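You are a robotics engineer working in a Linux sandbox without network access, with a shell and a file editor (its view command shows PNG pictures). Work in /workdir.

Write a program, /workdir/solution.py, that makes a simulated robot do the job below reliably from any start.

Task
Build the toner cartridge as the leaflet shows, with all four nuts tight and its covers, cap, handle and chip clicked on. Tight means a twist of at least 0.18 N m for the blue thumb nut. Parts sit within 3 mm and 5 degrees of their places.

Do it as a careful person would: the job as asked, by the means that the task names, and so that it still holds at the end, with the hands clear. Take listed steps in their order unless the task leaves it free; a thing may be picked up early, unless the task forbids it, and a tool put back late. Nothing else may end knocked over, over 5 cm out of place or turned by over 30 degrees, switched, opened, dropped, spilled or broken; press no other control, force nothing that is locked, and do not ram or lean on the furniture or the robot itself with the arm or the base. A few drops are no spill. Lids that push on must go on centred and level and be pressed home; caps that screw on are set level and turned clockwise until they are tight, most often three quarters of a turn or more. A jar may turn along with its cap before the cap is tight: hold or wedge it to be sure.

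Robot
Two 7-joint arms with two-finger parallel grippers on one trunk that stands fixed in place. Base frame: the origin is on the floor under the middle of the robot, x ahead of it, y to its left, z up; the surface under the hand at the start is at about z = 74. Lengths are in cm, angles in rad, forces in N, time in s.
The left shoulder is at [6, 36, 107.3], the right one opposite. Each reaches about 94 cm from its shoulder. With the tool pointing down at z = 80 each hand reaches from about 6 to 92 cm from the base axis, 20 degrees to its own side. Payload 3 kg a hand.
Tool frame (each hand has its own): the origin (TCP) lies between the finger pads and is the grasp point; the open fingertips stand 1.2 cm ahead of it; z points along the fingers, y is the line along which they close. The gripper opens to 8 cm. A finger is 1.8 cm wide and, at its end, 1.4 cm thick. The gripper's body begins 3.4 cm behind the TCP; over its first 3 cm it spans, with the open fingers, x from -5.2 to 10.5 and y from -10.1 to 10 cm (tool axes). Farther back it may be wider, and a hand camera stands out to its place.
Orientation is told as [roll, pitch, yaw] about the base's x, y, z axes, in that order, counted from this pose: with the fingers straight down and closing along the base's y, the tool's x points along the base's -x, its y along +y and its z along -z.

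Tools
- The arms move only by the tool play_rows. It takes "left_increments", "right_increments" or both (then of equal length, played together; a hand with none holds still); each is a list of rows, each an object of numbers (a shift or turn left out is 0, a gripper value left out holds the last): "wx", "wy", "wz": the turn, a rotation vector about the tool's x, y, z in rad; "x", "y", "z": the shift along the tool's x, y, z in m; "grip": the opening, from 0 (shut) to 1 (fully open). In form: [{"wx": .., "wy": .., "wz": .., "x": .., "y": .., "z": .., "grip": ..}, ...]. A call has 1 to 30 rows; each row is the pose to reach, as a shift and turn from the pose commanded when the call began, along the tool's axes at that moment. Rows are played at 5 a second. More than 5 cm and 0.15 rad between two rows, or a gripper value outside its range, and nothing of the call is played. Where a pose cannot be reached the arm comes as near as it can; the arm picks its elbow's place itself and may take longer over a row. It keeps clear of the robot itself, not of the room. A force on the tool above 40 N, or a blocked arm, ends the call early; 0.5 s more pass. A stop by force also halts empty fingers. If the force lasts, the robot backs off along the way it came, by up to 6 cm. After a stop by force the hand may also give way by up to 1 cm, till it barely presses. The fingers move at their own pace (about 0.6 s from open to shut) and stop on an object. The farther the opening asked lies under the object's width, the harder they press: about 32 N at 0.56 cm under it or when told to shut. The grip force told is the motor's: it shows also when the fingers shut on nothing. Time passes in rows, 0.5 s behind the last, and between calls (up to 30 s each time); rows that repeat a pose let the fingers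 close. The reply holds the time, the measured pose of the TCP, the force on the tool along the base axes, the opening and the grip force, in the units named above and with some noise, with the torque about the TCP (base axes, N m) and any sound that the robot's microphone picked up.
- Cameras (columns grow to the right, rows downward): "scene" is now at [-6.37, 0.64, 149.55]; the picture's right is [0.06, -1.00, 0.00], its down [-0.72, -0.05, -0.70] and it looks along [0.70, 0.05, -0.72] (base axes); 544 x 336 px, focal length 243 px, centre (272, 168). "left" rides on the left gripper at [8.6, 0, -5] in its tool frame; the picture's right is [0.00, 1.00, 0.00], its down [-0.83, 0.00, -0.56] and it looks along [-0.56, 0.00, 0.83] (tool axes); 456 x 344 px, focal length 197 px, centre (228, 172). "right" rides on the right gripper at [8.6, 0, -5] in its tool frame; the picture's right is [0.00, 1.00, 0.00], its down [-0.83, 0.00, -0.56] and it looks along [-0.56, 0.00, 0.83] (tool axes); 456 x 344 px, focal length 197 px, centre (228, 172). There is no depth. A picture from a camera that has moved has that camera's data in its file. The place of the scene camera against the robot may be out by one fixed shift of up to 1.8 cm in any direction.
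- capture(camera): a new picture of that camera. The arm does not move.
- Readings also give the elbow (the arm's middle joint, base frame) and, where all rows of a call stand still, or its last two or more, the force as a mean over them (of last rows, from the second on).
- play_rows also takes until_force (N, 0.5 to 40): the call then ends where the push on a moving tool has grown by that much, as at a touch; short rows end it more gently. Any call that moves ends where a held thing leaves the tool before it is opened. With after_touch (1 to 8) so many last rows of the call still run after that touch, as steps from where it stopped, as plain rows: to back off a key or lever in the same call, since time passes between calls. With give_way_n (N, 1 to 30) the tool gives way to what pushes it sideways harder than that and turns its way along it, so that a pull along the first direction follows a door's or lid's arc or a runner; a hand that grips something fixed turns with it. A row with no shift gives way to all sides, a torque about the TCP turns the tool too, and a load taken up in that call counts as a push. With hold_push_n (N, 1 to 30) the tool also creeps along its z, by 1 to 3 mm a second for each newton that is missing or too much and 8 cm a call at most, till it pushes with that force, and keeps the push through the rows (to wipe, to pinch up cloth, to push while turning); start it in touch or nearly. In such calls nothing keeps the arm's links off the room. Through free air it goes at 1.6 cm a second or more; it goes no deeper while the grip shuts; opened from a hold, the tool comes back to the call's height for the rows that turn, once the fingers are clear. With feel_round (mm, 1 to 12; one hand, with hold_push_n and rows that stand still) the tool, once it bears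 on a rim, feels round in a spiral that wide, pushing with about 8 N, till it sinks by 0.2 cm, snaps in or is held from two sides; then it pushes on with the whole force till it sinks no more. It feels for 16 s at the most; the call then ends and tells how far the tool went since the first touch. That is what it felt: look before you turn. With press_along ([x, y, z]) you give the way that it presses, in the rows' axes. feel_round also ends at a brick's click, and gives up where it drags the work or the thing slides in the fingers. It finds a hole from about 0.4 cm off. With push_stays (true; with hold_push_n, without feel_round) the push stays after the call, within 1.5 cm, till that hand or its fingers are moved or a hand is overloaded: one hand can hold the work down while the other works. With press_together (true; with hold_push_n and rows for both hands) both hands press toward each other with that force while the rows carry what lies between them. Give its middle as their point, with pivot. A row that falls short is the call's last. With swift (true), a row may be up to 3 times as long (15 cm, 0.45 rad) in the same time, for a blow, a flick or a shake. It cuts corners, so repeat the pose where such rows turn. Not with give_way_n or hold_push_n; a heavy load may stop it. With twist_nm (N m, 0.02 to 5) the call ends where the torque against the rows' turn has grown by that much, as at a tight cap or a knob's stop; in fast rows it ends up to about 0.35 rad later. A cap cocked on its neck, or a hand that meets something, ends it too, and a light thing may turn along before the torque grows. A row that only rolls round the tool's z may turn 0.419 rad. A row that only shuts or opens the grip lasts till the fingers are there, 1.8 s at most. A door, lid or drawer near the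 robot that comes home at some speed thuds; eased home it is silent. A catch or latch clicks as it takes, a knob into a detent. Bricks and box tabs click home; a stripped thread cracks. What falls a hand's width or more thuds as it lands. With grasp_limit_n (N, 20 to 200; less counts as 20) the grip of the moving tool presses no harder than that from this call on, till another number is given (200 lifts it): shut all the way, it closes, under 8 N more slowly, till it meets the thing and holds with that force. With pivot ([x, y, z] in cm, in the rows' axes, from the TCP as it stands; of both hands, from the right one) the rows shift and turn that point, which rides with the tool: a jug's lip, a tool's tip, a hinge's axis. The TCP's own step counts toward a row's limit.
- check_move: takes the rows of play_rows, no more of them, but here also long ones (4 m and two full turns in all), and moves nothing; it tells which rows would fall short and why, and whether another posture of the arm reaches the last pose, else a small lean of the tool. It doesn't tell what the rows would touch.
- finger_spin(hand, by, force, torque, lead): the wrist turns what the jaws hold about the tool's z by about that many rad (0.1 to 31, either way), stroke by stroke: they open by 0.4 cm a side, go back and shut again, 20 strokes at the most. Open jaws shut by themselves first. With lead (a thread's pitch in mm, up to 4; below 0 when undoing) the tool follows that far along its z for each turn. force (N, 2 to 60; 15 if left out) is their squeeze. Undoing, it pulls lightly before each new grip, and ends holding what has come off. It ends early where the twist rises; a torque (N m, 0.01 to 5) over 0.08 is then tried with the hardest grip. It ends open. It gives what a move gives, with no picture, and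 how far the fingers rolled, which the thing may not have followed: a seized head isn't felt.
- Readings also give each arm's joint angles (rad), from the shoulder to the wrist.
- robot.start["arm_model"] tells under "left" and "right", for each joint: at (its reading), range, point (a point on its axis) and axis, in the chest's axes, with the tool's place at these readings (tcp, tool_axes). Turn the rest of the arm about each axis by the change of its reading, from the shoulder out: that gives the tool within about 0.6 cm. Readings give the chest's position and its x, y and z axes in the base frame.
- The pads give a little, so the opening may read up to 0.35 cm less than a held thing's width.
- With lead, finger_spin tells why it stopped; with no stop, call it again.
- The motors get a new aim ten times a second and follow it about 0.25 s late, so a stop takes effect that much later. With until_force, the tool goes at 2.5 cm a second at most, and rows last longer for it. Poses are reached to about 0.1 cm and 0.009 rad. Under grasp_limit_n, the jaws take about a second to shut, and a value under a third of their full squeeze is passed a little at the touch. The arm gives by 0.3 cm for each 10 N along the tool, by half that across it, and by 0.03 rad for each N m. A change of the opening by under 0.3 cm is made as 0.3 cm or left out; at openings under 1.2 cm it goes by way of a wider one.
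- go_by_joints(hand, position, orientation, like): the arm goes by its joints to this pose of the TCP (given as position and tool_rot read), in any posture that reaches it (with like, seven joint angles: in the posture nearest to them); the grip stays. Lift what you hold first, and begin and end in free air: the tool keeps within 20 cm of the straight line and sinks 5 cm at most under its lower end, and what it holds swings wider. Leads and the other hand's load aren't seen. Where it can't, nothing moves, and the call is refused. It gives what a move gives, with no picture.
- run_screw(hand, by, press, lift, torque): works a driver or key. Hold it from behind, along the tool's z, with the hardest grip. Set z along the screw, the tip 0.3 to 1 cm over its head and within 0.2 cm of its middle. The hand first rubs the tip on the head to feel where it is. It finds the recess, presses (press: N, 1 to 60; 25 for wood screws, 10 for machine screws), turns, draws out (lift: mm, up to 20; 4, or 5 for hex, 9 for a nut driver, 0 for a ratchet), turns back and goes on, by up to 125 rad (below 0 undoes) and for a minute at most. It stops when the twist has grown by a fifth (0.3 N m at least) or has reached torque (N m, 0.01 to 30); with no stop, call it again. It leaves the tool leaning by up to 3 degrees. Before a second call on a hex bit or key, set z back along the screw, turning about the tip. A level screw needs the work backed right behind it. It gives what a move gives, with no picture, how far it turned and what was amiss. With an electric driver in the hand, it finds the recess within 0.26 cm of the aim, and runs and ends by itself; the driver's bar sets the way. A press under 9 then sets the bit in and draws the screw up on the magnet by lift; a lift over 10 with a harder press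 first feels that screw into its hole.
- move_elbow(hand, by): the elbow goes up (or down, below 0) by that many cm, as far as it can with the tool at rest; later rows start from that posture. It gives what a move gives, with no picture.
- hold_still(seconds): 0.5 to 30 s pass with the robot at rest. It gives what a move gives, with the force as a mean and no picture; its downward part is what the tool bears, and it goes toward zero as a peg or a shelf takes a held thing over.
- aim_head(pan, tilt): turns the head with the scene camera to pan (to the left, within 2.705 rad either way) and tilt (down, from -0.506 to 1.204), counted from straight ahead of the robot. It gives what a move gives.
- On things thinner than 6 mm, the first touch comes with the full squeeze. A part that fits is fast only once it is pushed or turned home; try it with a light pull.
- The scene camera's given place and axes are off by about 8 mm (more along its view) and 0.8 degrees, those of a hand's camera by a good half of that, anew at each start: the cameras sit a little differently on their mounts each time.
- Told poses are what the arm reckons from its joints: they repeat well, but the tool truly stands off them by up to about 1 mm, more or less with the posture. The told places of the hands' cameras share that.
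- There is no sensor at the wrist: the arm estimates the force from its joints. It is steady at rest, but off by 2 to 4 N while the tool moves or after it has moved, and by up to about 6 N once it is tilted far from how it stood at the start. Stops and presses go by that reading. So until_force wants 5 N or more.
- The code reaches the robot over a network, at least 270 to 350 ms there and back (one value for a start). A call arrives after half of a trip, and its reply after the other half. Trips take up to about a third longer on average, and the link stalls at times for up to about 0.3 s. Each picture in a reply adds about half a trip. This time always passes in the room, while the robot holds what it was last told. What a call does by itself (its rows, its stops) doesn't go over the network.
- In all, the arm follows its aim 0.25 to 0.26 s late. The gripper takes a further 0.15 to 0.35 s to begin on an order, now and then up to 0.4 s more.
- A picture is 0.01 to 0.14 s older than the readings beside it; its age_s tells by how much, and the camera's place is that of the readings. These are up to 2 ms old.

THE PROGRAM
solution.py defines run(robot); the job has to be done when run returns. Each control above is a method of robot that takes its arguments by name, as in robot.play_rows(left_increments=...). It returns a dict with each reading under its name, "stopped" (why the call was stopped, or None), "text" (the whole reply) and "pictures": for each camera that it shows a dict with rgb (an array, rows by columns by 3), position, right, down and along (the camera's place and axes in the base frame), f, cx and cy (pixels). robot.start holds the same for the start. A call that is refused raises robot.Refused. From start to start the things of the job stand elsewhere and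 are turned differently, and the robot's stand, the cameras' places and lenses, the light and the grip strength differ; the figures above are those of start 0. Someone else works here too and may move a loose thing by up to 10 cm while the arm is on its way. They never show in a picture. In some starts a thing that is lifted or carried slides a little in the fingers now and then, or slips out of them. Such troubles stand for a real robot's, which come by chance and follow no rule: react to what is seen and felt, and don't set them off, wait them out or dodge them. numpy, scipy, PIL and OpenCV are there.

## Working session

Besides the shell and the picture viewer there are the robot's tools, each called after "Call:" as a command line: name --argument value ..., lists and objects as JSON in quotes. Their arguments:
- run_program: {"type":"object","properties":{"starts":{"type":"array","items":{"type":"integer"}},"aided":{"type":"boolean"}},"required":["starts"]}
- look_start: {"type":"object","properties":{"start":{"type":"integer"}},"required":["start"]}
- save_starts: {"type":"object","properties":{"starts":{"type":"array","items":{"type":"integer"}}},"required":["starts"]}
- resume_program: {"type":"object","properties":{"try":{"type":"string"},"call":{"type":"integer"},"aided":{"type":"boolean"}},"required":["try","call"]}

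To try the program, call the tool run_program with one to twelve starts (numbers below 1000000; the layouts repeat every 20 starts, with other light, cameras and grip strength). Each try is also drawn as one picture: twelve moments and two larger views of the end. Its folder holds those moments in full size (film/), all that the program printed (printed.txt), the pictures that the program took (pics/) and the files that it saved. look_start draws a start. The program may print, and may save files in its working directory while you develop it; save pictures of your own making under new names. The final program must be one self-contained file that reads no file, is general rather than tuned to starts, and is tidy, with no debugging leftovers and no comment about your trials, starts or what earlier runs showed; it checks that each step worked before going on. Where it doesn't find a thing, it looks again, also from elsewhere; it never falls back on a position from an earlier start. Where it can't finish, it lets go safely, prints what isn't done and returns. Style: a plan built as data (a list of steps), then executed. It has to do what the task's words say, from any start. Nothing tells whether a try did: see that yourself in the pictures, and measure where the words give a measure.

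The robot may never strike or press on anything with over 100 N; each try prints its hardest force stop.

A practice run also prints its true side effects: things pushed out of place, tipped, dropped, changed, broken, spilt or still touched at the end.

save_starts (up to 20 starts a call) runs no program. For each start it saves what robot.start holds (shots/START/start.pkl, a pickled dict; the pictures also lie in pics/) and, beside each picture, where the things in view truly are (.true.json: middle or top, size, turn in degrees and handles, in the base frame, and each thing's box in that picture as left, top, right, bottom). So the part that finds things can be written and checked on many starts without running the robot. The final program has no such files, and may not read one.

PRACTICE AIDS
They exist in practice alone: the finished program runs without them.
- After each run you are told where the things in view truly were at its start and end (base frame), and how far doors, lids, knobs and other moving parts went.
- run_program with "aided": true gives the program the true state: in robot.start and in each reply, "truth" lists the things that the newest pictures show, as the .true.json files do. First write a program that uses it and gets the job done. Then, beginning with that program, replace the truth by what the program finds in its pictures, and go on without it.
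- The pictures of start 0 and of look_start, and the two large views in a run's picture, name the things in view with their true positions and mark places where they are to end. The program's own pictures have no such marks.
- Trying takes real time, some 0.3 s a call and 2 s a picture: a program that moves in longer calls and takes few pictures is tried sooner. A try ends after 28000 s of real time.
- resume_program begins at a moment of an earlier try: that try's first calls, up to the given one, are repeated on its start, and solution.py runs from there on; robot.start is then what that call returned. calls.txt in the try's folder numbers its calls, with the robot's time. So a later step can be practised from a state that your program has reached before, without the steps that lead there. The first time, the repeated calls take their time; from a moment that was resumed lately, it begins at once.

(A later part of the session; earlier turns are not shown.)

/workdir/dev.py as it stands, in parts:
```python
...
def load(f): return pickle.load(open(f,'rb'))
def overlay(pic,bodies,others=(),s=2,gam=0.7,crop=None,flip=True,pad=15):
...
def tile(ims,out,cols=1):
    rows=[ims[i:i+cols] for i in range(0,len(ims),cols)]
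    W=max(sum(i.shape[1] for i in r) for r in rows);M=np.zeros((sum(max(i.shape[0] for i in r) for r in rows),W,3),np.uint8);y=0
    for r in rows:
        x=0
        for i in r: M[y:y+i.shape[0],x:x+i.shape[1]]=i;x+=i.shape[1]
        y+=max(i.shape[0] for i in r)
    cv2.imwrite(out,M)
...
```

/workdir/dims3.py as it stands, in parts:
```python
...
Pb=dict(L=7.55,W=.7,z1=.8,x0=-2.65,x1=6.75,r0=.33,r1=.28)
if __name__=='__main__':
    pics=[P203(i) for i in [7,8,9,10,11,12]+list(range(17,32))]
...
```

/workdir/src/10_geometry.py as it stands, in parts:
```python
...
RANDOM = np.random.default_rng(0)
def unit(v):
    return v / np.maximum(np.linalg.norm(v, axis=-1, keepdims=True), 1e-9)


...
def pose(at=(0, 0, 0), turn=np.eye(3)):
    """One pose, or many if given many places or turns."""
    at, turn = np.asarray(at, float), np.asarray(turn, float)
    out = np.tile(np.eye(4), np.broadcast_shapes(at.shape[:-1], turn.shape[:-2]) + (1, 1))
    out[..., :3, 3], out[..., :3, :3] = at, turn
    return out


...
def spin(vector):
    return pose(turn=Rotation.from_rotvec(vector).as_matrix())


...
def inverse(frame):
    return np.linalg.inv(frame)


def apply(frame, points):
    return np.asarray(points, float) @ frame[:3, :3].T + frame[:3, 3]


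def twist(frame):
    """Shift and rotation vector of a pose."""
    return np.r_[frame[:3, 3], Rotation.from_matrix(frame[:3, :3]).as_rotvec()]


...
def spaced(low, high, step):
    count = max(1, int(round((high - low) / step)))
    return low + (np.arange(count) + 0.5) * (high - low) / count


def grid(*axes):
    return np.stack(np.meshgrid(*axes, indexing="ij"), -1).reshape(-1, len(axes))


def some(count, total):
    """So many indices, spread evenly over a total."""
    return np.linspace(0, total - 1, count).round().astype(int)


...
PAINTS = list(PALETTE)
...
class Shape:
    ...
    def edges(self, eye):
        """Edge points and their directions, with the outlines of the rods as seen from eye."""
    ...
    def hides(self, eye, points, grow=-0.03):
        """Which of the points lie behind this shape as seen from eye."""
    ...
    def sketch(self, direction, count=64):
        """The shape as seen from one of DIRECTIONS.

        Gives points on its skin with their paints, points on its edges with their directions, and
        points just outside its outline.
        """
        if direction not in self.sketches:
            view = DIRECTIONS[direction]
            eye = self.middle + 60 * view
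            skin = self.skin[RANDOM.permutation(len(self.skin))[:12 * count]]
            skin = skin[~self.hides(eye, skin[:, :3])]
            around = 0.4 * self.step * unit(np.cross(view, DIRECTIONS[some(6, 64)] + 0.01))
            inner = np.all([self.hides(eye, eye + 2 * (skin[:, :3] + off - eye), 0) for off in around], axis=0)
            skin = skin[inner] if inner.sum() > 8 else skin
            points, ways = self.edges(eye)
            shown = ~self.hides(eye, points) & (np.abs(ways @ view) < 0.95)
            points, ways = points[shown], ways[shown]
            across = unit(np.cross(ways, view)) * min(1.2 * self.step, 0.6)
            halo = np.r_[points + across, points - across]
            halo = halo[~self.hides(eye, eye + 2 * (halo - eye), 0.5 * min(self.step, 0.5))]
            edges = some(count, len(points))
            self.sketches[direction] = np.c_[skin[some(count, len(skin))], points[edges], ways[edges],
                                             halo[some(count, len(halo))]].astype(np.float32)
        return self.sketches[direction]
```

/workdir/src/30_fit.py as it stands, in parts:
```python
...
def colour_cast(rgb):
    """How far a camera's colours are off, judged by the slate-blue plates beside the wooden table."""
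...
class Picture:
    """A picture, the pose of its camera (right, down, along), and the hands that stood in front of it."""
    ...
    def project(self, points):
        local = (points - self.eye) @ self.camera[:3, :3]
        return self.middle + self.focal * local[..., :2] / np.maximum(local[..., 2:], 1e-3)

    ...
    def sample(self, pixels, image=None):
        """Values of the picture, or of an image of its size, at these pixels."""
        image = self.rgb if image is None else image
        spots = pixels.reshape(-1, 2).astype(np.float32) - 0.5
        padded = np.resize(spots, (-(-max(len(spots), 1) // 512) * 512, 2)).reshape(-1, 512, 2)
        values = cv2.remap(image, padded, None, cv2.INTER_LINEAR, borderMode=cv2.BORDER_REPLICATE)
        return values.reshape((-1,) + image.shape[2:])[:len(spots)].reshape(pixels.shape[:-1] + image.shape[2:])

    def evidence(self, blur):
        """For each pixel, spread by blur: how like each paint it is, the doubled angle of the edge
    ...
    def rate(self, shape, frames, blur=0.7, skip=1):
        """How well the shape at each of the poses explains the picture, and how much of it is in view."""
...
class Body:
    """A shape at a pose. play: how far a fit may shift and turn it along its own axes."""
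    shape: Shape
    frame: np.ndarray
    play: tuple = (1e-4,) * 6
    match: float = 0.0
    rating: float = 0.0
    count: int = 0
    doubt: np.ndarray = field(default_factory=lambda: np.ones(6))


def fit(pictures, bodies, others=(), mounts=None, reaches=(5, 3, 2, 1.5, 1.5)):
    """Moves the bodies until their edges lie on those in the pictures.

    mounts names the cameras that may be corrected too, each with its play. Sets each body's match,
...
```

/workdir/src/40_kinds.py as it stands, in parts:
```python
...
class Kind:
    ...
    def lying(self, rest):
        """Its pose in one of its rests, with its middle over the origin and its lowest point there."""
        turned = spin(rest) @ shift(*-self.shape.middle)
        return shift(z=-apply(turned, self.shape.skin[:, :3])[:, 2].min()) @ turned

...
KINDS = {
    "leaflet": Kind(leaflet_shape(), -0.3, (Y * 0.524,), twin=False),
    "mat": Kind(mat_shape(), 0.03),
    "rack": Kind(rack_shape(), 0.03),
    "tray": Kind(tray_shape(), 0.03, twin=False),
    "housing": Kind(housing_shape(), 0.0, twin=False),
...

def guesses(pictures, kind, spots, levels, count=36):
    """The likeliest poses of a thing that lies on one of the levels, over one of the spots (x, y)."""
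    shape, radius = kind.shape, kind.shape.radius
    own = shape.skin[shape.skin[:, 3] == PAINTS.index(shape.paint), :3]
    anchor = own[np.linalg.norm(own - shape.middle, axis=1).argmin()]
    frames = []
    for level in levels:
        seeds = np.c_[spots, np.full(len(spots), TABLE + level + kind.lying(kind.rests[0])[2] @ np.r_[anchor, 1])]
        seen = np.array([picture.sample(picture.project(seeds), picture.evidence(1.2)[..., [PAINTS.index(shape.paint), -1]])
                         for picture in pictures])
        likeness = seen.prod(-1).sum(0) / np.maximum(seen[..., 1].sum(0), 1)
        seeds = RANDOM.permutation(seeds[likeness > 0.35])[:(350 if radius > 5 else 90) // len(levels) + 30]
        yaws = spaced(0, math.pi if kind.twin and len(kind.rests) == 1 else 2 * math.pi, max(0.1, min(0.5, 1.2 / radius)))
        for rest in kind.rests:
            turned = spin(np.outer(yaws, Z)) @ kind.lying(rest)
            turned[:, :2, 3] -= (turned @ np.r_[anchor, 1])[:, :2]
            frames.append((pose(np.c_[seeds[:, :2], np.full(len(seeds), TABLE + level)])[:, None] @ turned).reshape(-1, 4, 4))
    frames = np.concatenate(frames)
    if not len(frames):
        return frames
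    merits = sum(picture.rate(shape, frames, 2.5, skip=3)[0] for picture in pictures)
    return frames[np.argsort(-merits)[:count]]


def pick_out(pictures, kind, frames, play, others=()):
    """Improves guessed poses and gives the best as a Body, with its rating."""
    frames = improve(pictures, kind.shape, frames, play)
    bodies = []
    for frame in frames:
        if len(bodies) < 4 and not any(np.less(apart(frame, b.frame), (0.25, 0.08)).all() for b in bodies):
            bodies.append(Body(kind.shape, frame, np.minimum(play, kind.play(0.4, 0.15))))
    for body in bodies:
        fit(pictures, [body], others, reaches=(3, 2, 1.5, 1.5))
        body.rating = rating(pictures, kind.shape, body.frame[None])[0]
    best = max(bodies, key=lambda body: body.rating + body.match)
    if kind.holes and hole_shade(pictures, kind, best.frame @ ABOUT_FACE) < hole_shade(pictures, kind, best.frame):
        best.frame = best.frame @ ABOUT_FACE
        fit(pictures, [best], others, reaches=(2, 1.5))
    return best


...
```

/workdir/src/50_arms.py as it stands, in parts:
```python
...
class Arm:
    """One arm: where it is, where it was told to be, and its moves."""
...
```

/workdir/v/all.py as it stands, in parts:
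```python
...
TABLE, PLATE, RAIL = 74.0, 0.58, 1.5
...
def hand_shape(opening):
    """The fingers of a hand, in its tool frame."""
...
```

Call:
run_program --starts '[20,21,22,243,24,25,26,27,28,29]' --aided true

```text
start 20: the program ran to its end; ended at 24 s after 13 calls; force stops 0; side effects: none; picture: runs/016_start20/film.png
truly, at the start (base frame, cm): cartridge housing middle [71.5, 7.8, 76.9], turned -88.0 degrees; toner auger middle [64.0, 51.3, 76.6], turned 4.0 degrees; supply roller middle [64.4, 46.1, 76.6], turned 4.0 degrees; developer roller middle [64.7, 40.9, 76.6], turned 4.0 degrees; imaging drum middle [65.1, 35.5, 76.6], turned 4.0 degrees; charge roller middle [65.5, 30.3, 76.6], turned 4.0 degrees; metering bar middle [64.0, -29.9, 75.8], turned 4.0 degrees; bearing bar middle [56.4, -36.1, 75.9], turned -86.0 degrees; bearing bar middle [72.4, -34.9, 75.9], turned -86.0 degrees; hopper lid middle [62.9, -14.7, 76.3], turned 4.0 degrees; drum guard middle [63.5, -22.6, 76.5], turned 4.0 degrees; blue thumb nut middle [57.2, 17.9, 75.3], turned -91.0 degrees; blue thumb nut middle [58.7, 6.3, 75.3], turned 8.0 degrees; blue thumb nut middle [57.1, 11.9, 75.3], turned -91.0 degrees; blue thumb nut middle [51.8, 0.2, 75.3], turned 23.0 degrees; filler cap middle [52.0, 5.7, 75.3], turned -149.0 degrees
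truly, at the end (base frame, cm): cartridge housing middle [71.5, 7.8, 76.9], turned -88.0 degrees; toner auger middle [64.0, 51.3, 76.6], turned 4.0 degrees; supply roller middle [64.4, 46.1, 76.6], turned 4.0 degrees; developer roller middle [64.7, 40.9, 76.6], turned 4.0 degrees; imaging drum middle [65.1, 35.5, 76.6], turned 4.0 degrees; charge roller middle [65.5, 30.3, 76.6], turned 4.0 degrees; metering bar middle [64.0, -29.9, 75.8], turned 4.0 degrees; bearing bar middle [56.4, -36.1, 75.9], turned -86.0 degrees; bearing bar middle [72.4, -34.9, 75.9], turned -86.0 degrees; hopper lid middle [62.9, -14.7, 76.3], turned 4.0 degrees; drum guard middle [63.5, -22.6, 76.5], turned 4.0 degrees; blue thumb nut middle [57.2, 17.9, 75.3], turned -91.0 degrees; blue thumb nut middle [58.7, 6.3, 75.3], turned 8.0 degrees; blue thumb nut middle [57.1, 11.9, 75.3], turned -91.0 degrees; blue thumb nut middle [51.8, 0.2, 75.3], turned 23.0 degrees; filler cap middle [52.0, 5.7, 75.3], turned -149.0 degrees

start 21: the program ran to its end; ended at 25 s after 13 calls; force stops 0; side effects: none; picture: runs/016_start21/film.png
truly, at the start (base frame, cm): cartridge housing middle [75.8, -8.6, 76.9], turned -93.0 degrees; toner auger middle [71.1, 35.6, 76.6], turned -1.0 degrees; supply roller middle [71.1, 30.4, 76.6], turned -1.0 degrees; developer roller middle [71.0, 25.2, 76.6], turned -1.0 degrees; imaging drum middle [71.0, 19.8, 76.6], turned -1.0 degrees; charge roller middle [70.9, 14.6, 76.6], turned -1.0 degrees; metering bar middle [68.4, -45.1, 75.8], turned 2.0 degrees; bearing bar middle [60.6, -51.0, 75.9], turned -88.0 degrees; bearing bar middle [76.6, -50.4, 75.9], turned -88.0 degrees; hopper lid middle [67.8, -29.9, 76.3], turned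 2.0 degrees; drum guard middle [79.0, -37.6, 76.2], turned -4.0 degrees; blue thumb nut middle [53.0, 5.2, 75.0], turned 109.0 degrees; blue thumb nut middle [62.4, -9.3, 75.3], turned -90.0 degrees; blue thumb nut middle [62.4, -3.3, 75.3], turned -90.0 degrees; blue thumb nut middle [60.8, -15.1, 75.3], turned 26.0 degrees; filler cap middle [57.1, -2.5, 75.3], turned -96.0 degrees
truly, at the end (base frame, cm): cartridge housing middle [75.8, -8.6, 76.9], turned -93.0 degrees; toner auger middle [71.1, 35.6, 76.6], turned -1.0 degrees; supply roller middle [71.1, 30.4, 76.6], turned -1.0 degrees; developer roller middle [71.0, 25.2, 76.6], turned -1.0 degrees; imaging drum middle [71.0, 19.8, 76.6], turned -1.0 degrees; charge roller middle [70.9, 14.6, 76.6], turned -1.0 degrees; metering bar middle [68.4, -45.1, 75.8], turned 2.0 degrees; bearing bar middle [60.6, -51.0, 75.9], turned -88.0 degrees; bearing bar middle [76.6, -50.4, 75.9], turned -88.0 degrees; hopper lid middle [67.8, -29.9, 76.3], turned 2.0 degrees; drum guard middle [79.0, -37.6, 76.2], turned -4.0 degrees; blue thumb nut middle [53.0, 5.2, 75.0], turned 109.0 degrees; blue thumb nut middle [62.4, -9.3, 75.3], turned -90.0 degrees; blue thumb nut middle [62.4, -3.3, 75.3], turned -90.0 degrees; blue thumb nut middle [60.8, -15.1, 75.3], turned 26.0 degrees; filler cap middle [57.1, -2.5, 75.3], turned -96.0 degrees

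start 22: the program ran to its end; ended at 26 s after 13 calls; force stops 0; side effects: none; picture: runs/016_start22/film.png
truly, at the start (base frame, cm): cartridge housing middle [72.4, 12.3, 76.9], turned -99.0 degrees; toner auger middle [64.3, 56.2, 76.6], turned -1.0 degrees; supply roller middle [64.2, 51.0, 76.6], turned -1.0 degrees; developer roller middle [64.1, 45.8, 76.6], turned -1.0 degrees; imaging drum middle [64.0, 40.4, 76.6], turned -1.0 degrees; charge roller middle [63.9, 35.2, 76.6], turned -1.0 degrees; metering bar middle [64.0, -25.2, 75.8], turned -7.0 degrees; bearing bar middle [55.4, -29.9, 75.9], turned -97.0 degrees; bearing bar middle [71.3, -31.7, 75.9], turned -97.0 degrees; hopper lid middle [65.8, -10.1, 76.3], turned -7.0 degrees; drum guard middle [64.9, -17.9, 76.5], turned -7.0 degrees; blue thumb nut middle [54.0, 24.9, 75.3], turned 35.0 degrees; blue thumb nut middle [49.6, 1.6, 75.3], turned 84.0 degrees; blue thumb nut middle [55.6, 16.3, 75.3], turned -5.0 degrees; blue thumb nut middle [56.1, 1.8, 75.3], turned 27.0 degrees; filler cap middle [48.2, 6.3, 75.1], turned 44.0 degrees
truly, at the end (base frame, cm): cartridge housing middle [72.4, 12.3, 76.9], turned -99.0 degrees; toner auger middle [64.3, 56.2, 76.6], turned -1.0 degrees; supply roller middle [64.2, 51.0, 76.6], turned -1.0 degrees; developer roller middle [64.1, 45.8, 76.6], turned -1.0 degrees; imaging drum middle [64.0, 40.4, 76.6], turned -1.0 degrees; charge roller middle [63.9, 35.2, 76.6], turned -1.0 degrees; metering bar middle [64.0, -25.2, 75.8], turned -7.0 degrees; bearing bar middle [55.4, -29.9, 75.9], turned -97.0 degrees; bearing bar middle [71.3, -31.7, 75.9], turned -97.0 degrees; hopper lid middle [65.8, -10.1, 76.3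], turned -7.0 degrees; drum guard middle [64.9, -17.9, 76.5], turned -7.0 degrees; blue thumb nut middle [54.0, 24.9, 75.3], turned 35.0 degrees; blue thumb nut middle [49.6, 1.6, 75.3], turned 84.0 degrees; blue thumb nut middle [55.6, 16.3, 75.3], turned -5.0 degrees; blue thumb nut middle [56.1, 1.8, 75.3], turned 27.0 degrees; filler cap middle [48.2, 6.3, 75.1], turned 44.0 degrees

start 243: the program ran to its end; ended at 24 s after 13 calls; force stops 0; side effects: none; picture: runs/016_start243/film.png
truly, at the start (base frame, cm): cartridge housing middle [70.2, 4.8, 76.9], turned -90.0 degrees; toner auger middle [64.9, 50.1, 76.6], turned 0.0 degrees; supply roller middle [64.9, 44.9, 76.6], turned 0.0 degrees; developer roller middle [64.9, 39.7, 76.6], turned 0.0 degrees; imaging drum middle [64.9, 34.3, 76.6], turned 0.0 degrees; charge roller middle [64.9, 29.1, 76.6], turned 0.0 degrees; metering bar middle [67.0, -30.6, 75.8], turned 0.0 degrees; bearing bar middle [59.0, -36.2, 75.9], turned -90.0 degrees; bearing bar middle [75.0, -36.2, 75.9], turned -90.0 degrees; hopper lid middle [67.0, -15.3, 76.3], turned 0.0 degrees; drum guard middle [67.0, -23.2, 76.5], turned 0.0 degrees; blue thumb nut middle [57.4, 17.7, 75.3], turned -90.0 degrees; blue thumb nut middle [57.4, 5.7, 75.3], turned -90.0 degrees; blue thumb nut middle [57.4, 11.7, 75.3], turned -90.0 degrees; blue thumb nut middle [53.0, 12.2, 75.3], turned 139.0 degrees; filler cap middle [52.6, -3.8, 75.3], turned -146.0 degrees
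truly, at the end (base frame, cm): cartridge housing middle [70.2, 4.8, 76.9], turned -90.0 degrees; toner auger middle [64.9, 50.1, 76.6], turned 0.0 degrees; supply roller middle [64.9, 44.9, 76.6], turned 0.0 degrees; developer roller middle [64.9, 39.7, 76.6], turned 0.0 degrees; imaging drum middle [64.9, 34.3, 76.6], turned 0.0 degrees; charge roller middle [64.9, 29.1, 76.6], turned 0.0 degrees; metering bar middle [67.0, -30.6, 75.8], turned 0.0 degrees; bearing bar middle [59.0, -36.2, 75.9], turned -90.0 degrees; bearing bar middle [75.0, -36.2, 75.9], turned -90.0 degrees; hopper lid middle [67.0, -15.3, 76.3], turned 0.0 degrees; drum guard middle [67.0, -23.2, 76.5], turned 0.0 degrees; blue thumb nut middle [57.4, 17.7, 75.3], turned -90.0 degrees; blue thumb nut middle [57.4, 5.7, 75.3], turned -90.0 degrees; blue thumb nut middle [57.4, 11.7, 75.3], turned -90.0 degrees; blue thumb nut middle [53.0, 12.2, 75.3], turned 139.0 degrees; filler cap middle [52.6, -3.8, 75.3], turned -146.0 degrees

start 24: the program ran to its end; ended at 25 s after 13 calls; force stops 0; side effects: none; picture: runs/016_start24/film.png
truly, at the start (base frame, cm): cartridge housing middle [71.0, 5.9, 76.9], turned -93.0 degrees; toner auger middle [66.6, 46.4, 76.6], turned 1.0 degrees; supply roller middle [66.7, 41.2, 76.6], turned 1.0 degrees; developer roller middle [66.8, 36.0, 76.6], turned 1.0 degrees; imaging drum middle [66.9, 30.6, 76.6], turned 1.0 degrees; charge roller middle [67.0, 25.4, 76.6], turned 1.0 degrees; metering bar middle [64.6, -35.0, 75.8], turned -2.0 degrees; bearing bar middle [56.4, -40.4, 75.9], turned -92.0 degrees; bearing bar middle [72.4, -40.9, 75.9], turned -92.0 degrees; hopper lid middle [65.0, -19.8, 76.3], turned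 -2.0 degrees; drum guard middle [64.8, -27.7, 76.5], turned -2.0 degrees; blue thumb nut middle [48.4, -9.9, 75.1], turned -21.0 degrees; blue thumb nut middle [54.4, -2.8, 75.3], turned -12.0 degrees; blue thumb nut middle [57.4, 6.7, 75.3], turned -90.0 degrees; blue thumb nut middle [55.9, -8.2, 75.3], turned -139.0 degrees; filler cap middle [50.1, -4.9, 75.3], turned -95.0 degrees
truly, at the end (base frame, cm): cartridge housing middle [71.0, 5.9, 76.9], turned -93.0 degrees; toner auger middle [66.6, 46.4, 76.6], turned 1.0 degrees; supply roller middle [66.7, 41.2, 76.6], turned 1.0 degrees; developer roller middle [66.8, 36.0, 76.6], turned 1.0 degrees; imaging drum middle [66.9, 30.6, 76.6], turned 1.0 degrees; charge roller middle [67.0, 25.4, 76.6], turned 1.0 degrees; metering bar middle [64.6, -35.0, 75.8], turned -2.0 degrees; bearing bar middle [56.4, -40.4, 75.9], turned -92.0 degrees; bearing bar middle [72.4, -40.9, 75.9], turned -92.0 degrees; hopper lid middle [65.0, -19.8, 76.3], turned -2.0 degrees; drum guard middle [64.8, -27.7, 76.5], turned -2.0 degrees; blue thumb nut middle [48.4, -9.9, 75.1], turned -21.0 degrees; blue thumb nut middle [54.4, -2.8, 75.3], turned -12.0 degrees; blue thumb nut middle [57.4, 6.7, 75.3], turned -90.0 degrees; blue thumb nut middle [55.9, -8.2, 75.3], turned -139.0 degrees; filler cap middle [50.1, -4.9, 75.3], turned -95.0 degrees

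start 25: the program ran to its end; ended at 25 s after 13 calls; force stops 0; side effects: none; picture: runs/016_start25/film.png
truly, at the start (base frame, cm): cartridge housing middle [72.1, 6.4, 76.9], turned -97.0 degrees; toner auger middle [63.2, 51.3, 76.6], turned 3.0 degrees; supply roller middle [63.5, 46.1, 76.6], turned 3.0 degrees; developer roller middle [63.7, 40.9, 76.6], turned 3.0 degrees; imaging drum middle [64.0, 35.5, 76.6], turned 3.0 degrees; charge roller middle [64.3, 30.3, 76.6], turned 3.0 degrees; metering bar middle [66.5, -30.5, 75.8], turned -3.0 degrees; bearing bar middle [58.2, -35.6, 75.9], turned -93.0 degrees; bearing bar middle [74.2, -36.6, 75.9], turned -93.0 degrees; hopper lid middle [67.4, -15.3, 76.3], turned -3.0 degrees; drum guard middle [67.0, -23.2, 76.5], turned -3.0 degrees; blue thumb nut middle [56.3, 24.7, 75.3], turned 8.0 degrees; blue thumb nut middle [57.4, 5.7, 75.3], turned -90.0 degrees; blue thumb nut middle [52.0, 23.3, 75.1], turned -143.0 degrees; blue thumb nut middle [55.0, -6.1, 75.0], turned 83.0 degrees; filler cap middle [51.8, 0.9, 75.3], turned -130.0 degrees
truly, at the end (base frame, cm): cartridge housing middle [72.1, 6.4, 76.9], turned -97.0 degrees; toner auger middle [63.2, 51.3, 76.6], turned 3.0 degrees; supply roller middle [63.5, 46.1, 76.6], turned 3.0 degrees; developer roller middle [63.7, 40.9, 76.6], turned 3.0 degrees; imaging drum middle [64.0, 35.5, 76.6], turned 3.0 degrees; charge roller middle [64.3, 30.3, 76.6], turned 3.0 degrees; metering bar middle [66.5, -30.5, 75.8], turned -3.0 degrees; bearing bar middle [58.2, -35.6, 75.9], turned -93.0 degrees; bearing bar middle [74.2, -36.6, 75.9], turned -93.0 degrees; hopper lid middle [67.4, -15.3, 76.3], turned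 -3.0 degrees; drum guard middle [67.0, -23.2, 76.5], turned -3.0 degrees; blue thumb nut middle [56.3, 24.7, 75.3], turned 8.0 degrees; blue thumb nut middle [57.4, 5.7, 75.3], turned -90.0 degrees; blue thumb nut middle [52.0, 23.3, 75.1], turned -143.0 degrees; blue thumb nut middle [55.0, -6.1, 75.0], turned 83.0 degrees; filler cap middle [51.8, 0.9, 75.3], turned -130.0 degrees

start 26: the program ran to its end; ended at 24 s after 13 calls; force stops 0; side effects: none; picture: runs/016_start26/film.png
truly, at the start (base frame, cm): cartridge housing middle [73.6, 3.8, 76.9], turned -85.0 degrees; toner auger middle [64.9, 45.1, 76.6], turned 0.0 degrees; supply roller middle [64.9, 39.9, 76.6], turned 0.0 degrees; developer roller middle [64.9, 34.7, 76.6], turned 0.0 degrees; imaging drum middle [64.9, 29.3, 76.6], turned 0.0 degrees; charge roller middle [64.9, 24.1, 76.6], turned 0.0 degrees; metering bar middle [64.9, -32.5, 75.8], turned 0.0 degrees; bearing bar middle [56.9, -38.1, 75.9], turned -90.0 degrees; bearing bar middle [72.9, -38.1, 75.9], turned -90.0 degrees; hopper lid middle [64.9, -17.2, 76.3], turned 0.0 degrees; drum guard middle [64.9, -25.1, 76.5], turned 0.0 degrees; blue thumb nut middle [55.5, 11.6, 75.3], turned -162.0 degrees; blue thumb nut middle [60.8, 1.0, 75.0], turned -96.0 degrees; blue thumb nut middle [57.4, 6.7, 75.3], turned -90.0 degrees; blue thumb nut middle [53.8, -11.0, 75.0], turned 64.0 degrees; filler cap middle [50.1, -4.4, 75.3], turned -179.0 degrees
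truly, at the end (base frame, cm): cartridge housing middle [73.6, 3.8, 76.9], turned -85.0 degrees; toner auger middle [64.9, 45.1, 76.6], turned 0.0 degrees; supply roller middle [64.9, 39.9, 76.6], turned 0.0 degrees; developer roller middle [64.9, 34.7, 76.6], turned 0.0 degrees; imaging drum middle [64.9, 29.3, 76.6], turned 0.0 degrees; charge roller middle [64.9, 24.1, 76.6], turned 0.0 degrees; metering bar middle [64.9, -32.5, 75.8], turned 0.0 degrees; bearing bar middle [56.9, -38.1, 75.9], turned -90.0 degrees; bearing bar middle [72.9, -38.1, 75.9], turned -90.0 degrees; hopper lid middle [64.9, -17.2, 76.3], turned 0.0 degrees; drum guard middle [64.9, -25.1, 76.5], turned 0.0 degrees; blue thumb nut middle [55.5, 11.6, 75.3], turned -162.0 degrees; blue thumb nut middle [60.8, 1.0, 75.0], turned -96.0 degrees; blue thumb nut middle [57.4, 6.7, 75.3], turned -90.0 degrees; blue thumb nut middle [53.8, -11.0, 75.0], turned 64.0 degrees; filler cap middle [50.1, -4.4, 75.3], turned -179.0 degrees

start 27: the program ran to its end; ended at 25 s after 13 calls; force stops 0; side effects: none; picture: runs/016_start27/film.png
truly, at the start (base frame, cm): cartridge housing middle [73.4, 2.0, 76.9], turned -88.0 degrees; toner auger middle [64.1, 45.8, 76.6], turned 1.0 degrees; supply roller middle [64.3, 40.6, 76.6], turned 1.0 degrees; developer roller middle [64.4, 35.4, 76.6], turned 1.0 degrees; imaging drum middle [64.5, 30.0, 76.6], turned 1.0 degrees; charge roller middle [64.6, 24.8, 76.6], turned 1.0 degrees; metering bar middle [64.6, -33.3, 75.8], turned -3.0 degrees; bearing bar middle [56.3, -38.5, 75.9], turned -93.0 degrees; bearing bar middle [72.3, -39.3, 75.9], turned -93.0 degrees; hopper lid middle [65.3, -18.1, 76.3], turned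 -3.0 degrees; drum guard middle [64.9, -25.9, 76.5], turned -3.0 degrees; blue thumb nut middle [54.3, 11.3, 75.3], turned 20.0 degrees; blue thumb nut middle [58.8, 3.8, 75.3], turned 46.0 degrees; blue thumb nut middle [53.3, 6.7, 75.3], turned 57.0 degrees; blue thumb nut middle [48.0, 6.7, 75.0], turned -20.0 degrees; filler cap middle [51.6, -6.3, 75.3], turned -90.0 degrees
truly, at the end (base frame, cm): cartridge housing middle [73.4, 2.0, 76.9], turned -88.0 degrees; toner auger middle [64.1, 45.8, 76.6], turned 1.0 degrees; supply roller middle [64.3, 40.6, 76.6], turned 1.0 degrees; developer roller middle [64.4, 35.4, 76.6], turned 1.0 degrees; imaging drum middle [64.5, 30.0, 76.6], turned 1.0 degrees; charge roller middle [64.6, 24.8, 76.6], turned 1.0 degrees; metering bar middle [64.6, -33.3, 75.8], turned -3.0 degrees; bearing bar middle [56.3, -38.5, 75.9], turned -93.0 degrees; bearing bar middle [72.3, -39.3, 75.9], turned -93.0 degrees; hopper lid middle [65.3, -18.1, 76.3], turned -3.0 degrees; drum guard middle [64.9, -25.9, 76.5], turned -3.0 degrees; blue thumb nut middle [54.3, 11.3, 75.3], turned 20.0 degrees; blue thumb nut middle [58.8, 3.8, 75.3], turned 46.0 degrees; blue thumb nut middle [53.3, 6.7, 75.3], turned 57.0 degrees; blue thumb nut middle [48.0, 6.7, 75.0], turned -20.0 degrees; filler cap middle [51.6, -6.3, 75.3], turned -90.0 degrees

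start 28: the program ran to its end; ended at 25 s after 13 calls; force stops 0; side effects: none; picture: runs/016_start28/film.png
truly, at the start (base frame, cm): cartridge housing middle [78.3, 10.0, 76.9], turned -89.0 degrees; toner auger middle [69.9, 50.1, 76.6], turned 0.0 degrees; supply roller middle [69.9, 44.9, 76.6], turned 0.0 degrees; developer roller middle [69.9, 39.7, 76.6], turned 0.0 degrees; imaging drum middle [69.9, 34.3, 76.6], turned 0.0 degrees; charge roller middle [69.9, 29.1, 76.6], turned 0.0 degrees; metering bar middle [70.0, -30.2, 75.8], turned 3.0 degrees; bearing bar middle [62.3, -36.2, 75.9], turned -87.0 degrees; bearing bar middle [78.3, -35.4, 75.9], turned -87.0 degrees; hopper lid middle [69.2, -14.9, 76.3], turned 3.0 degrees; drum guard middle [69.6, -22.8, 76.5], turned 3.0 degrees; blue thumb nut middle [63.0, 6.5, 75.3], turned -106.0 degrees; blue thumb nut middle [60.7, 22.1, 75.3], turned 52.0 degrees; blue thumb nut middle [57.8, 8.5, 75.3], turned 73.0 degrees; blue thumb nut middle [56.8, -5.2, 75.3], turned 4.0 degrees; filler cap middle [61.4, -2.1, 75.3], turned 24.0 degrees
truly, at the end (base frame, cm): cartridge housing middle [78.3, 10.0, 76.9], turned -89.0 degrees; toner auger middle [69.9, 50.1, 76.6], turned 0.0 degrees; supply roller middle [69.9, 44.9, 76.6], turned 0.0 degrees; developer roller middle [69.9, 39.7, 76.6], turned 0.0 degrees; imaging drum middle [69.9, 34.3, 76.6], turned 0.0 degrees; charge roller middle [69.9, 29.1, 76.6], turned 0.0 degrees; metering bar middle [70.0, -30.2, 75.8], turned 3.0 degrees; bearing bar middle [62.3, -36.2, 75.9], turned -87.0 degrees; bearing bar middle [78.3, -35.4, 75.9], turned -87.0 degrees; hopper lid middle [69.2, -14.9, 76.3], turned 3.0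 degrees; drum guard middle [69.6, -22.8, 76.5], turned 3.0 degrees; blue thumb nut middle [63.0, 6.5, 75.3], turned -106.0 degrees; blue thumb nut middle [60.7, 22.1, 75.3], turned 52.0 degrees; blue thumb nut middle [57.8, 8.5, 75.3], turned 73.0 degrees; blue thumb nut middle [56.8, -5.2, 75.3], turned 4.0 degrees; filler cap middle [61.4, -2.1, 75.3], turned 24.0 degrees

start 29: the program ran to its end; ended at 24 s after 13 calls; force stops 0; side effects: none; picture: runs/016_start29/film.png
truly, at the start (base frame, cm): cartridge housing middle [75.8, 3.7, 76.9], turned -89.0 degrees; toner auger middle [69.2, 46.5, 76.6], turned -1.0 degrees; supply roller middle [69.2, 41.3, 76.6], turned -1.0 degrees; developer roller middle [69.1, 36.1, 76.6], turned -1.0 degrees; imaging drum middle [69.0, 30.7, 76.6], turned -1.0 degrees; charge roller middle [68.9, 25.5, 76.6], turned -1.0 degrees; metering bar middle [71.3, -34.6, 75.8], turned -1.0 degrees; bearing bar middle [63.2, -40.1, 75.9], turned -91.0 degrees; bearing bar middle [79.2, -40.4, 75.9], turned -91.0 degrees; hopper lid middle [71.6, -19.4, 76.3], turned -1.0 degrees; drum guard middle [71.5, -27.3, 76.5], turned -1.0 degrees; blue thumb nut middle [62.4, 12.7, 75.3], turned -90.0 degrees; blue thumb nut middle [62.4, 0.7, 75.3], turned -90.0 degrees; blue thumb nut middle [62.4, 6.7, 75.3], turned -90.0 degrees; blue thumb nut middle [62.4, -5.3, 75.3], turned -90.0 degrees; filler cap middle [56.4, -9.4, 75.3], turned -115.0 degrees
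truly, at the end (base frame, cm): cartridge housing middle [75.8, 3.7, 76.9], turned -89.0 degrees; toner auger middle [69.2, 46.5, 76.6], turned -1.0 degrees; supply roller middle [69.2, 41.3, 76.6], turned -1.0 degrees; developer roller middle [69.1, 36.1, 76.6], turned -1.0 degrees; imaging drum middle [69.0, 30.7, 76.6], turned -1.0 degrees; charge roller middle [68.9, 25.5, 76.6], turned -1.0 degrees; metering bar middle [71.3, -34.6, 75.8], turned -1.0 degrees; bearing bar middle [63.2, -40.1, 75.9], turned -91.0 degrees; bearing bar middle [79.2, -40.4, 75.9], turned -91.0 degrees; hopper lid middle [71.6, -19.4, 76.3], turned -1.0 degrees; drum guard middle [71.5, -27.3, 76.5], turned -1.0 degrees; blue thumb nut middle [62.4, 12.7, 75.3], turned -90.0 degrees; blue thumb nut middle [62.4, 0.7, 75.3], turned -90.0 degrees; blue thumb nut middle [62.4, 6.7, 75.3], turned -90.0 degrees; blue thumb nut middle [62.4, -5.3, 75.3], turned -90.0 degrees; filler cap middle [56.4, -9.4, 75.3], turned -115.0 degrees
```

```bash
cd /workdir && python3 - <<'E'
s=open('src/10_geometry.py').read()
old=s[s.index("            points, ways = self.edges(eye)\n            shown"):s.index("            across = unit(np.cross(ways, view))")]
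s=s.replace(old,'''            points, ways = self.edges(eye)
            shown = ~self.hides(eye, points) & (np.abs(ways @ view) < 0.95)
            points, ways = points[shown], ways[shown]
            rarity = (np.abs(ways @ ways[some(40, len(ways))].T) > 0.9).sum(1).clip(2) ** -0.6
            drawn = np.searchsorted(np.cumsum(rarity), spaced(0, rarity.sum(), rarity.sum() / (3 * count)))
            points, ways = points[drawn], ways[drawn]
''')
open('src/10_geometry.py','w').write(s)

s=open('src/40_kinds.py').read()
a=s.index('def guesses');b=s.index('def pick_out')
s=s[:a]+'''def guesses(pictures, kind, spots, levels, count=40):
    """The likeliest poses of a thing that lies on one of the levels, over one of the spots (x, y)."""
    shape, paint, radius = kind.shape, PAINTS.index(kind.shape.paint), kind.shape.radius
    own = shape.skin[shape.skin[:, 3] == paint, :3]
    anchor = np.r_[own[np.linalg.norm(own - shape.middle, axis=1).argmin()], 1]
    yaws = spaced(0, math.pi if kind.twin and len(kind.rests) == 1 else 2 * math.pi, np.clip(1.2 / radius, 0.1, 0.5))
    turned = np.concatenate([spin(np.outer(yaws, Z)) @ kind.lying(rest) for rest in kind.rests])
    turned[:, :2, 3] -= (turned @ anchor)[:, :2]
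    seeds = []
    for level in levels:
        points = np.c_[spots, np.full(len(spots), TABLE + level + (turned @ anchor)[:, 2].mean())]
        seen = np.array([p.sample(p.project(points), p.evidence(10 if shape.paint == "slate" else 1.2)[..., [paint, -1]])
                         for p in pictures])
        alike = seen.prod(-1).sum(0) > 0.3 * np.maximum(seen[..., 1].sum(0), 1)
        seeds += [(x, y, TABLE + level) for x, y in spots[alike]]
    if not seeds:
        return np.zeros((0, 4, 4))
    frames = (pose(RANDOM.permutation(seeds)[:30000 // len(turned)])[:, None] @ turned).reshape(-1, 4, 4)
    frames = frames[np.argsort(-sum(picture.rate(shape, frames, 2.5, skip=3)[0] for picture in pictures))[:2000]]
    cells = np.c_[frames[:, :2, 3] / min(radius, 2.5), 2 * frames[:, :3, 0], 1.4 * frames[:, :3, 2]].round()
    return frames[np.sort(np.unique(cells, axis=0, return_index=True)[1])[:count]]


'''+s[b:]
open('src/40_kinds.py','w').write(s)
E
cat > src/60_world.py <<'E'


# ---------------------------------------------------------------- what stands where

WORK_AREA = grid(np.arange(42, 96, 0.5), np.arange(-62, 66, 0.5))
LOADS = {"rack": ("drum", "supply", "developer", "charge", "auger"),
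         "tray": ("guard", "metering", "lid", "bar", "bar"),
         "mat": ("cap", "handle", "nut", "nut", "nut", "nut", "chip")}
ANY_LEVEL = (0.3, 1.5, 2.7, 4.0)


class World:
    """The robot's two arms, and the things as they were last seen."""

    def __init__(self, robot):
        self.news = dict(robot.start)
        self.arms = self.left, self.right = [Arm(robot, name, self.news) for name in ("left", "right")]
        self.fixed, self.loose = {}, []

    @property
    def bodies(self):
        return list(self.fixed.values()) + self.loose

    def others(self, *but):
        return [(body.shape, body.frame) for body in self.bodies if body not in but]

    def find(self, pictures, name, near=None, within=0.0, levels=None, instead=None):
        """Searches the pictures for a thing of this kind, near a body or anywhere; None if there is no sign of it."""
        kind, spots = KINDS[name], WORK_AREA
        if near is not None:
            points = apply(inverse(near.frame), np.c_[spots, np.full(len(spots), near.centre[2])])
            spots = spots[(np.abs(points - near.shape.middle) < np.ptp(near.shape.skin[:, :3], axis=0) / 2 + within).all(1)]
        for body in self.bodies:
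            if body is not instead and len(spots) and (body.shape.paint == "slate") == (kind.shape.paint == "slate"):
                points = apply(inverse(body.frame), np.c_[spots, np.full(len(spots), body.centre[2])])
                spots = spots[(points[:, 0] < -10) | (np.abs(points[:, 1]) > 23) if body.name == "leaflet" else
                              (np.abs(points - body.shape.middle) > np.ptp(body.shape.skin[:, :3], axis=0) / 2).any(1)]
        frames = guesses(pictures, kind, spots, levels or [kind.level])
        if not len(frames):
            return None
        standing = name in ("housing", "rack", "tray", "mat")
        play = kind.play((1.2, 1.2, 1e-4), (1e-4, 1e-4, 0.1)) if standing else kind.play(0.6, min(0.3, 1.2 / kind.shape.radius))
        body = pick_out(pictures, kind, frames, play, self.others(instead))
        body.name = name
        return body
E
python3 - <<'E'
s=open('/workdir/src/30_fit.py').read()
s=s.replace('''    match: float = 0.0
    rating''','''    name: str = ""
    match: float = 0.0
    rating''')
s=s.replace('''    doubt: np.ndarray = field(default_factory=lambda: np.ones(6))
''','''    doubt: np.ndarray = field(default_factory=lambda: np.ones(6))

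    @property
    def centre(self):
        return apply(self.frame, self.shape.middle)
''')
open('/workdir/src/30_fit.py','w').write(s)
E
cat > t2.py <<'E'
from dev import *
import json
class FR:
    def __init__(s,n): s.start=load(f'shots/{n%20}/start.pkl')
def pics(run):
    out,T=load(run+'/survey.pkl');cast={o['hand']:colour_cast(o['pic']['rgb']) for o in out if o['tag']=='wide'}
    P=[Picture(o['pic'],o['hand'],cast=cast[o['hand']],hands=[(hand_shape(o['opening']),o['tool'])]) for o in out]
    return P,T
if __name__=='__main__':
  ims=[]
  for s in map(int,sys.argv[1:]):
    P,T=pics(f'runs/016_start{s}');w=World(FR(s));t=time.time();print('---',s)
    for n in('housing','rack','tray','mat'):
        c=[b for b in(w.find([p],n) for p in P[:2]) if b];b=max(c,key=lambda b:b.rating);w.fixed[n]=b
        print(n,[(twist(b.frame)[[0,1,5]].round(2).tolist(),round(b.match,2),round(float(b.rating),2)) for b in c])
    print(time.time()-t)
    ims+=[overlay(p,w.bodies,s=1) for p in P[:2]]
  tile(ims,'v/a.png',4)
E
python3 t2.py 20 21 22 243 24 25
```

```text
--- 20
housing [([72.63, 7.61, 0.04], 0.86, 1.06), ([72.52, 7.99, 0.05], 0.75, 0.94)]
rack [([64.05, -24.88, 0.08], 0.54, 0.58), ([64.86, 41.04, -3.07], 0.65, 0.75)]
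tray [([64.02, -24.91, 0.07], 0.69, 0.55), ([61.17, 9.73, 0.0], 0.38, 0.27)]
mat [([54.43, 8.58, -0.02], 0.75, 0.99), ([54.21, 9.2, 3.13], 0.7, 0.95)]
2.592146396636963
--- 21
housing [([76.73, -9.15, 3.1], 0.46, 0.83), ([77.27, -2.28, -0.04], 0.57, 0.6)]
rack [([70.87, 25.41, -0.02], 0.72, 0.49), ([71.37, 25.19, -0.01], 0.87, 1.07)]
tray [([67.73, -40.39, 0.02], 0.47, 0.54), ([63.88, 1.94, -1.57], 0.39, 0.27)]
mat [([59.19, -6.03, 3.13], 0.61, 0.96), ([59.77, -6.25, -0.01], 0.87, 0.83)]
2.010962724685669
--- 22
housing [([73.01, 12.04, -0.16], 0.77, 0.87), ([73.19, 12.5, -0.16], 0.91, 0.98)]
rack [([64.46, -20.04, -0.12], 0.49, 0.63), ([63.98, 45.97, -0.01], 0.73, 0.78)]
tray [([64.43, -19.93, -0.12], 0.58, 0.46), ([58.47, 25.17, -1.57], 0.43, 0.23)]
mat [([54.39, 13.69, -3.14], 0.84, 0.88), ([54.31, 14.09, -3.14], 0.79, 1.09)]
2.004298448562622
--- 243
housing [([71.1, 4.67, -0.0], 0.69, 0.95), ([71.2, 4.43, -0.01], 0.79, 0.95)]
rack [([66.91, -25.5, 0.0], 0.41, 0.57), ([65.28, 39.28, 3.14], 0.84, 0.83)]
tray [([67.13, -25.54, 0.0], 0.53, 0.52), ([58.94, 22.7, 1.56], 0.42, 0.31)]
mat [([54.3, 8.56, 3.14], 0.68, 1.03), ([54.62, 8.56, 3.13], 0.9, 0.92)]
2.0057566165924072
--- 24
housing [([71.98, 5.73, -0.06], 0.84, 0.92), ([71.35, 5.53, -0.04], 0.63, 1.0)]
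rack [([64.72, -29.75, -0.04], 0.57, 0.58), ([66.49, 35.62, -3.12], 0.58, 0.77)]
tray [([55.7, -29.46, -0.04], 0.47, 0.26), ([60.75, 3.8, -0.0], 0.4, 0.27)]
mat [([62.6, -36.33, 1.5], 0.34, 0.5), ([56.78, 15.35, 3.08], 0.48, 0.5)]
1.9581165313720703
--- 25
housing [([73.12, 6.99, -0.12], 0.78, 0.93), ([72.93, 6.28, -0.11], 0.71, 0.96)]
rack [([67.1, -24.72, -0.06], 0.59, 0.53), ([63.38, 40.84, -3.08], 0.64, 0.74)]
tray [([61.54, -24.4, -0.06], 0.34, 0.3), ([58.3, 14.17, -1.57], 0.34, 0.27)]
mat [([54.6, 9.54, -0.0], 0.75, 1.07), ([54.19, 8.51, -3.13], 0.74, 1.18)]
2.0374062061309814
```

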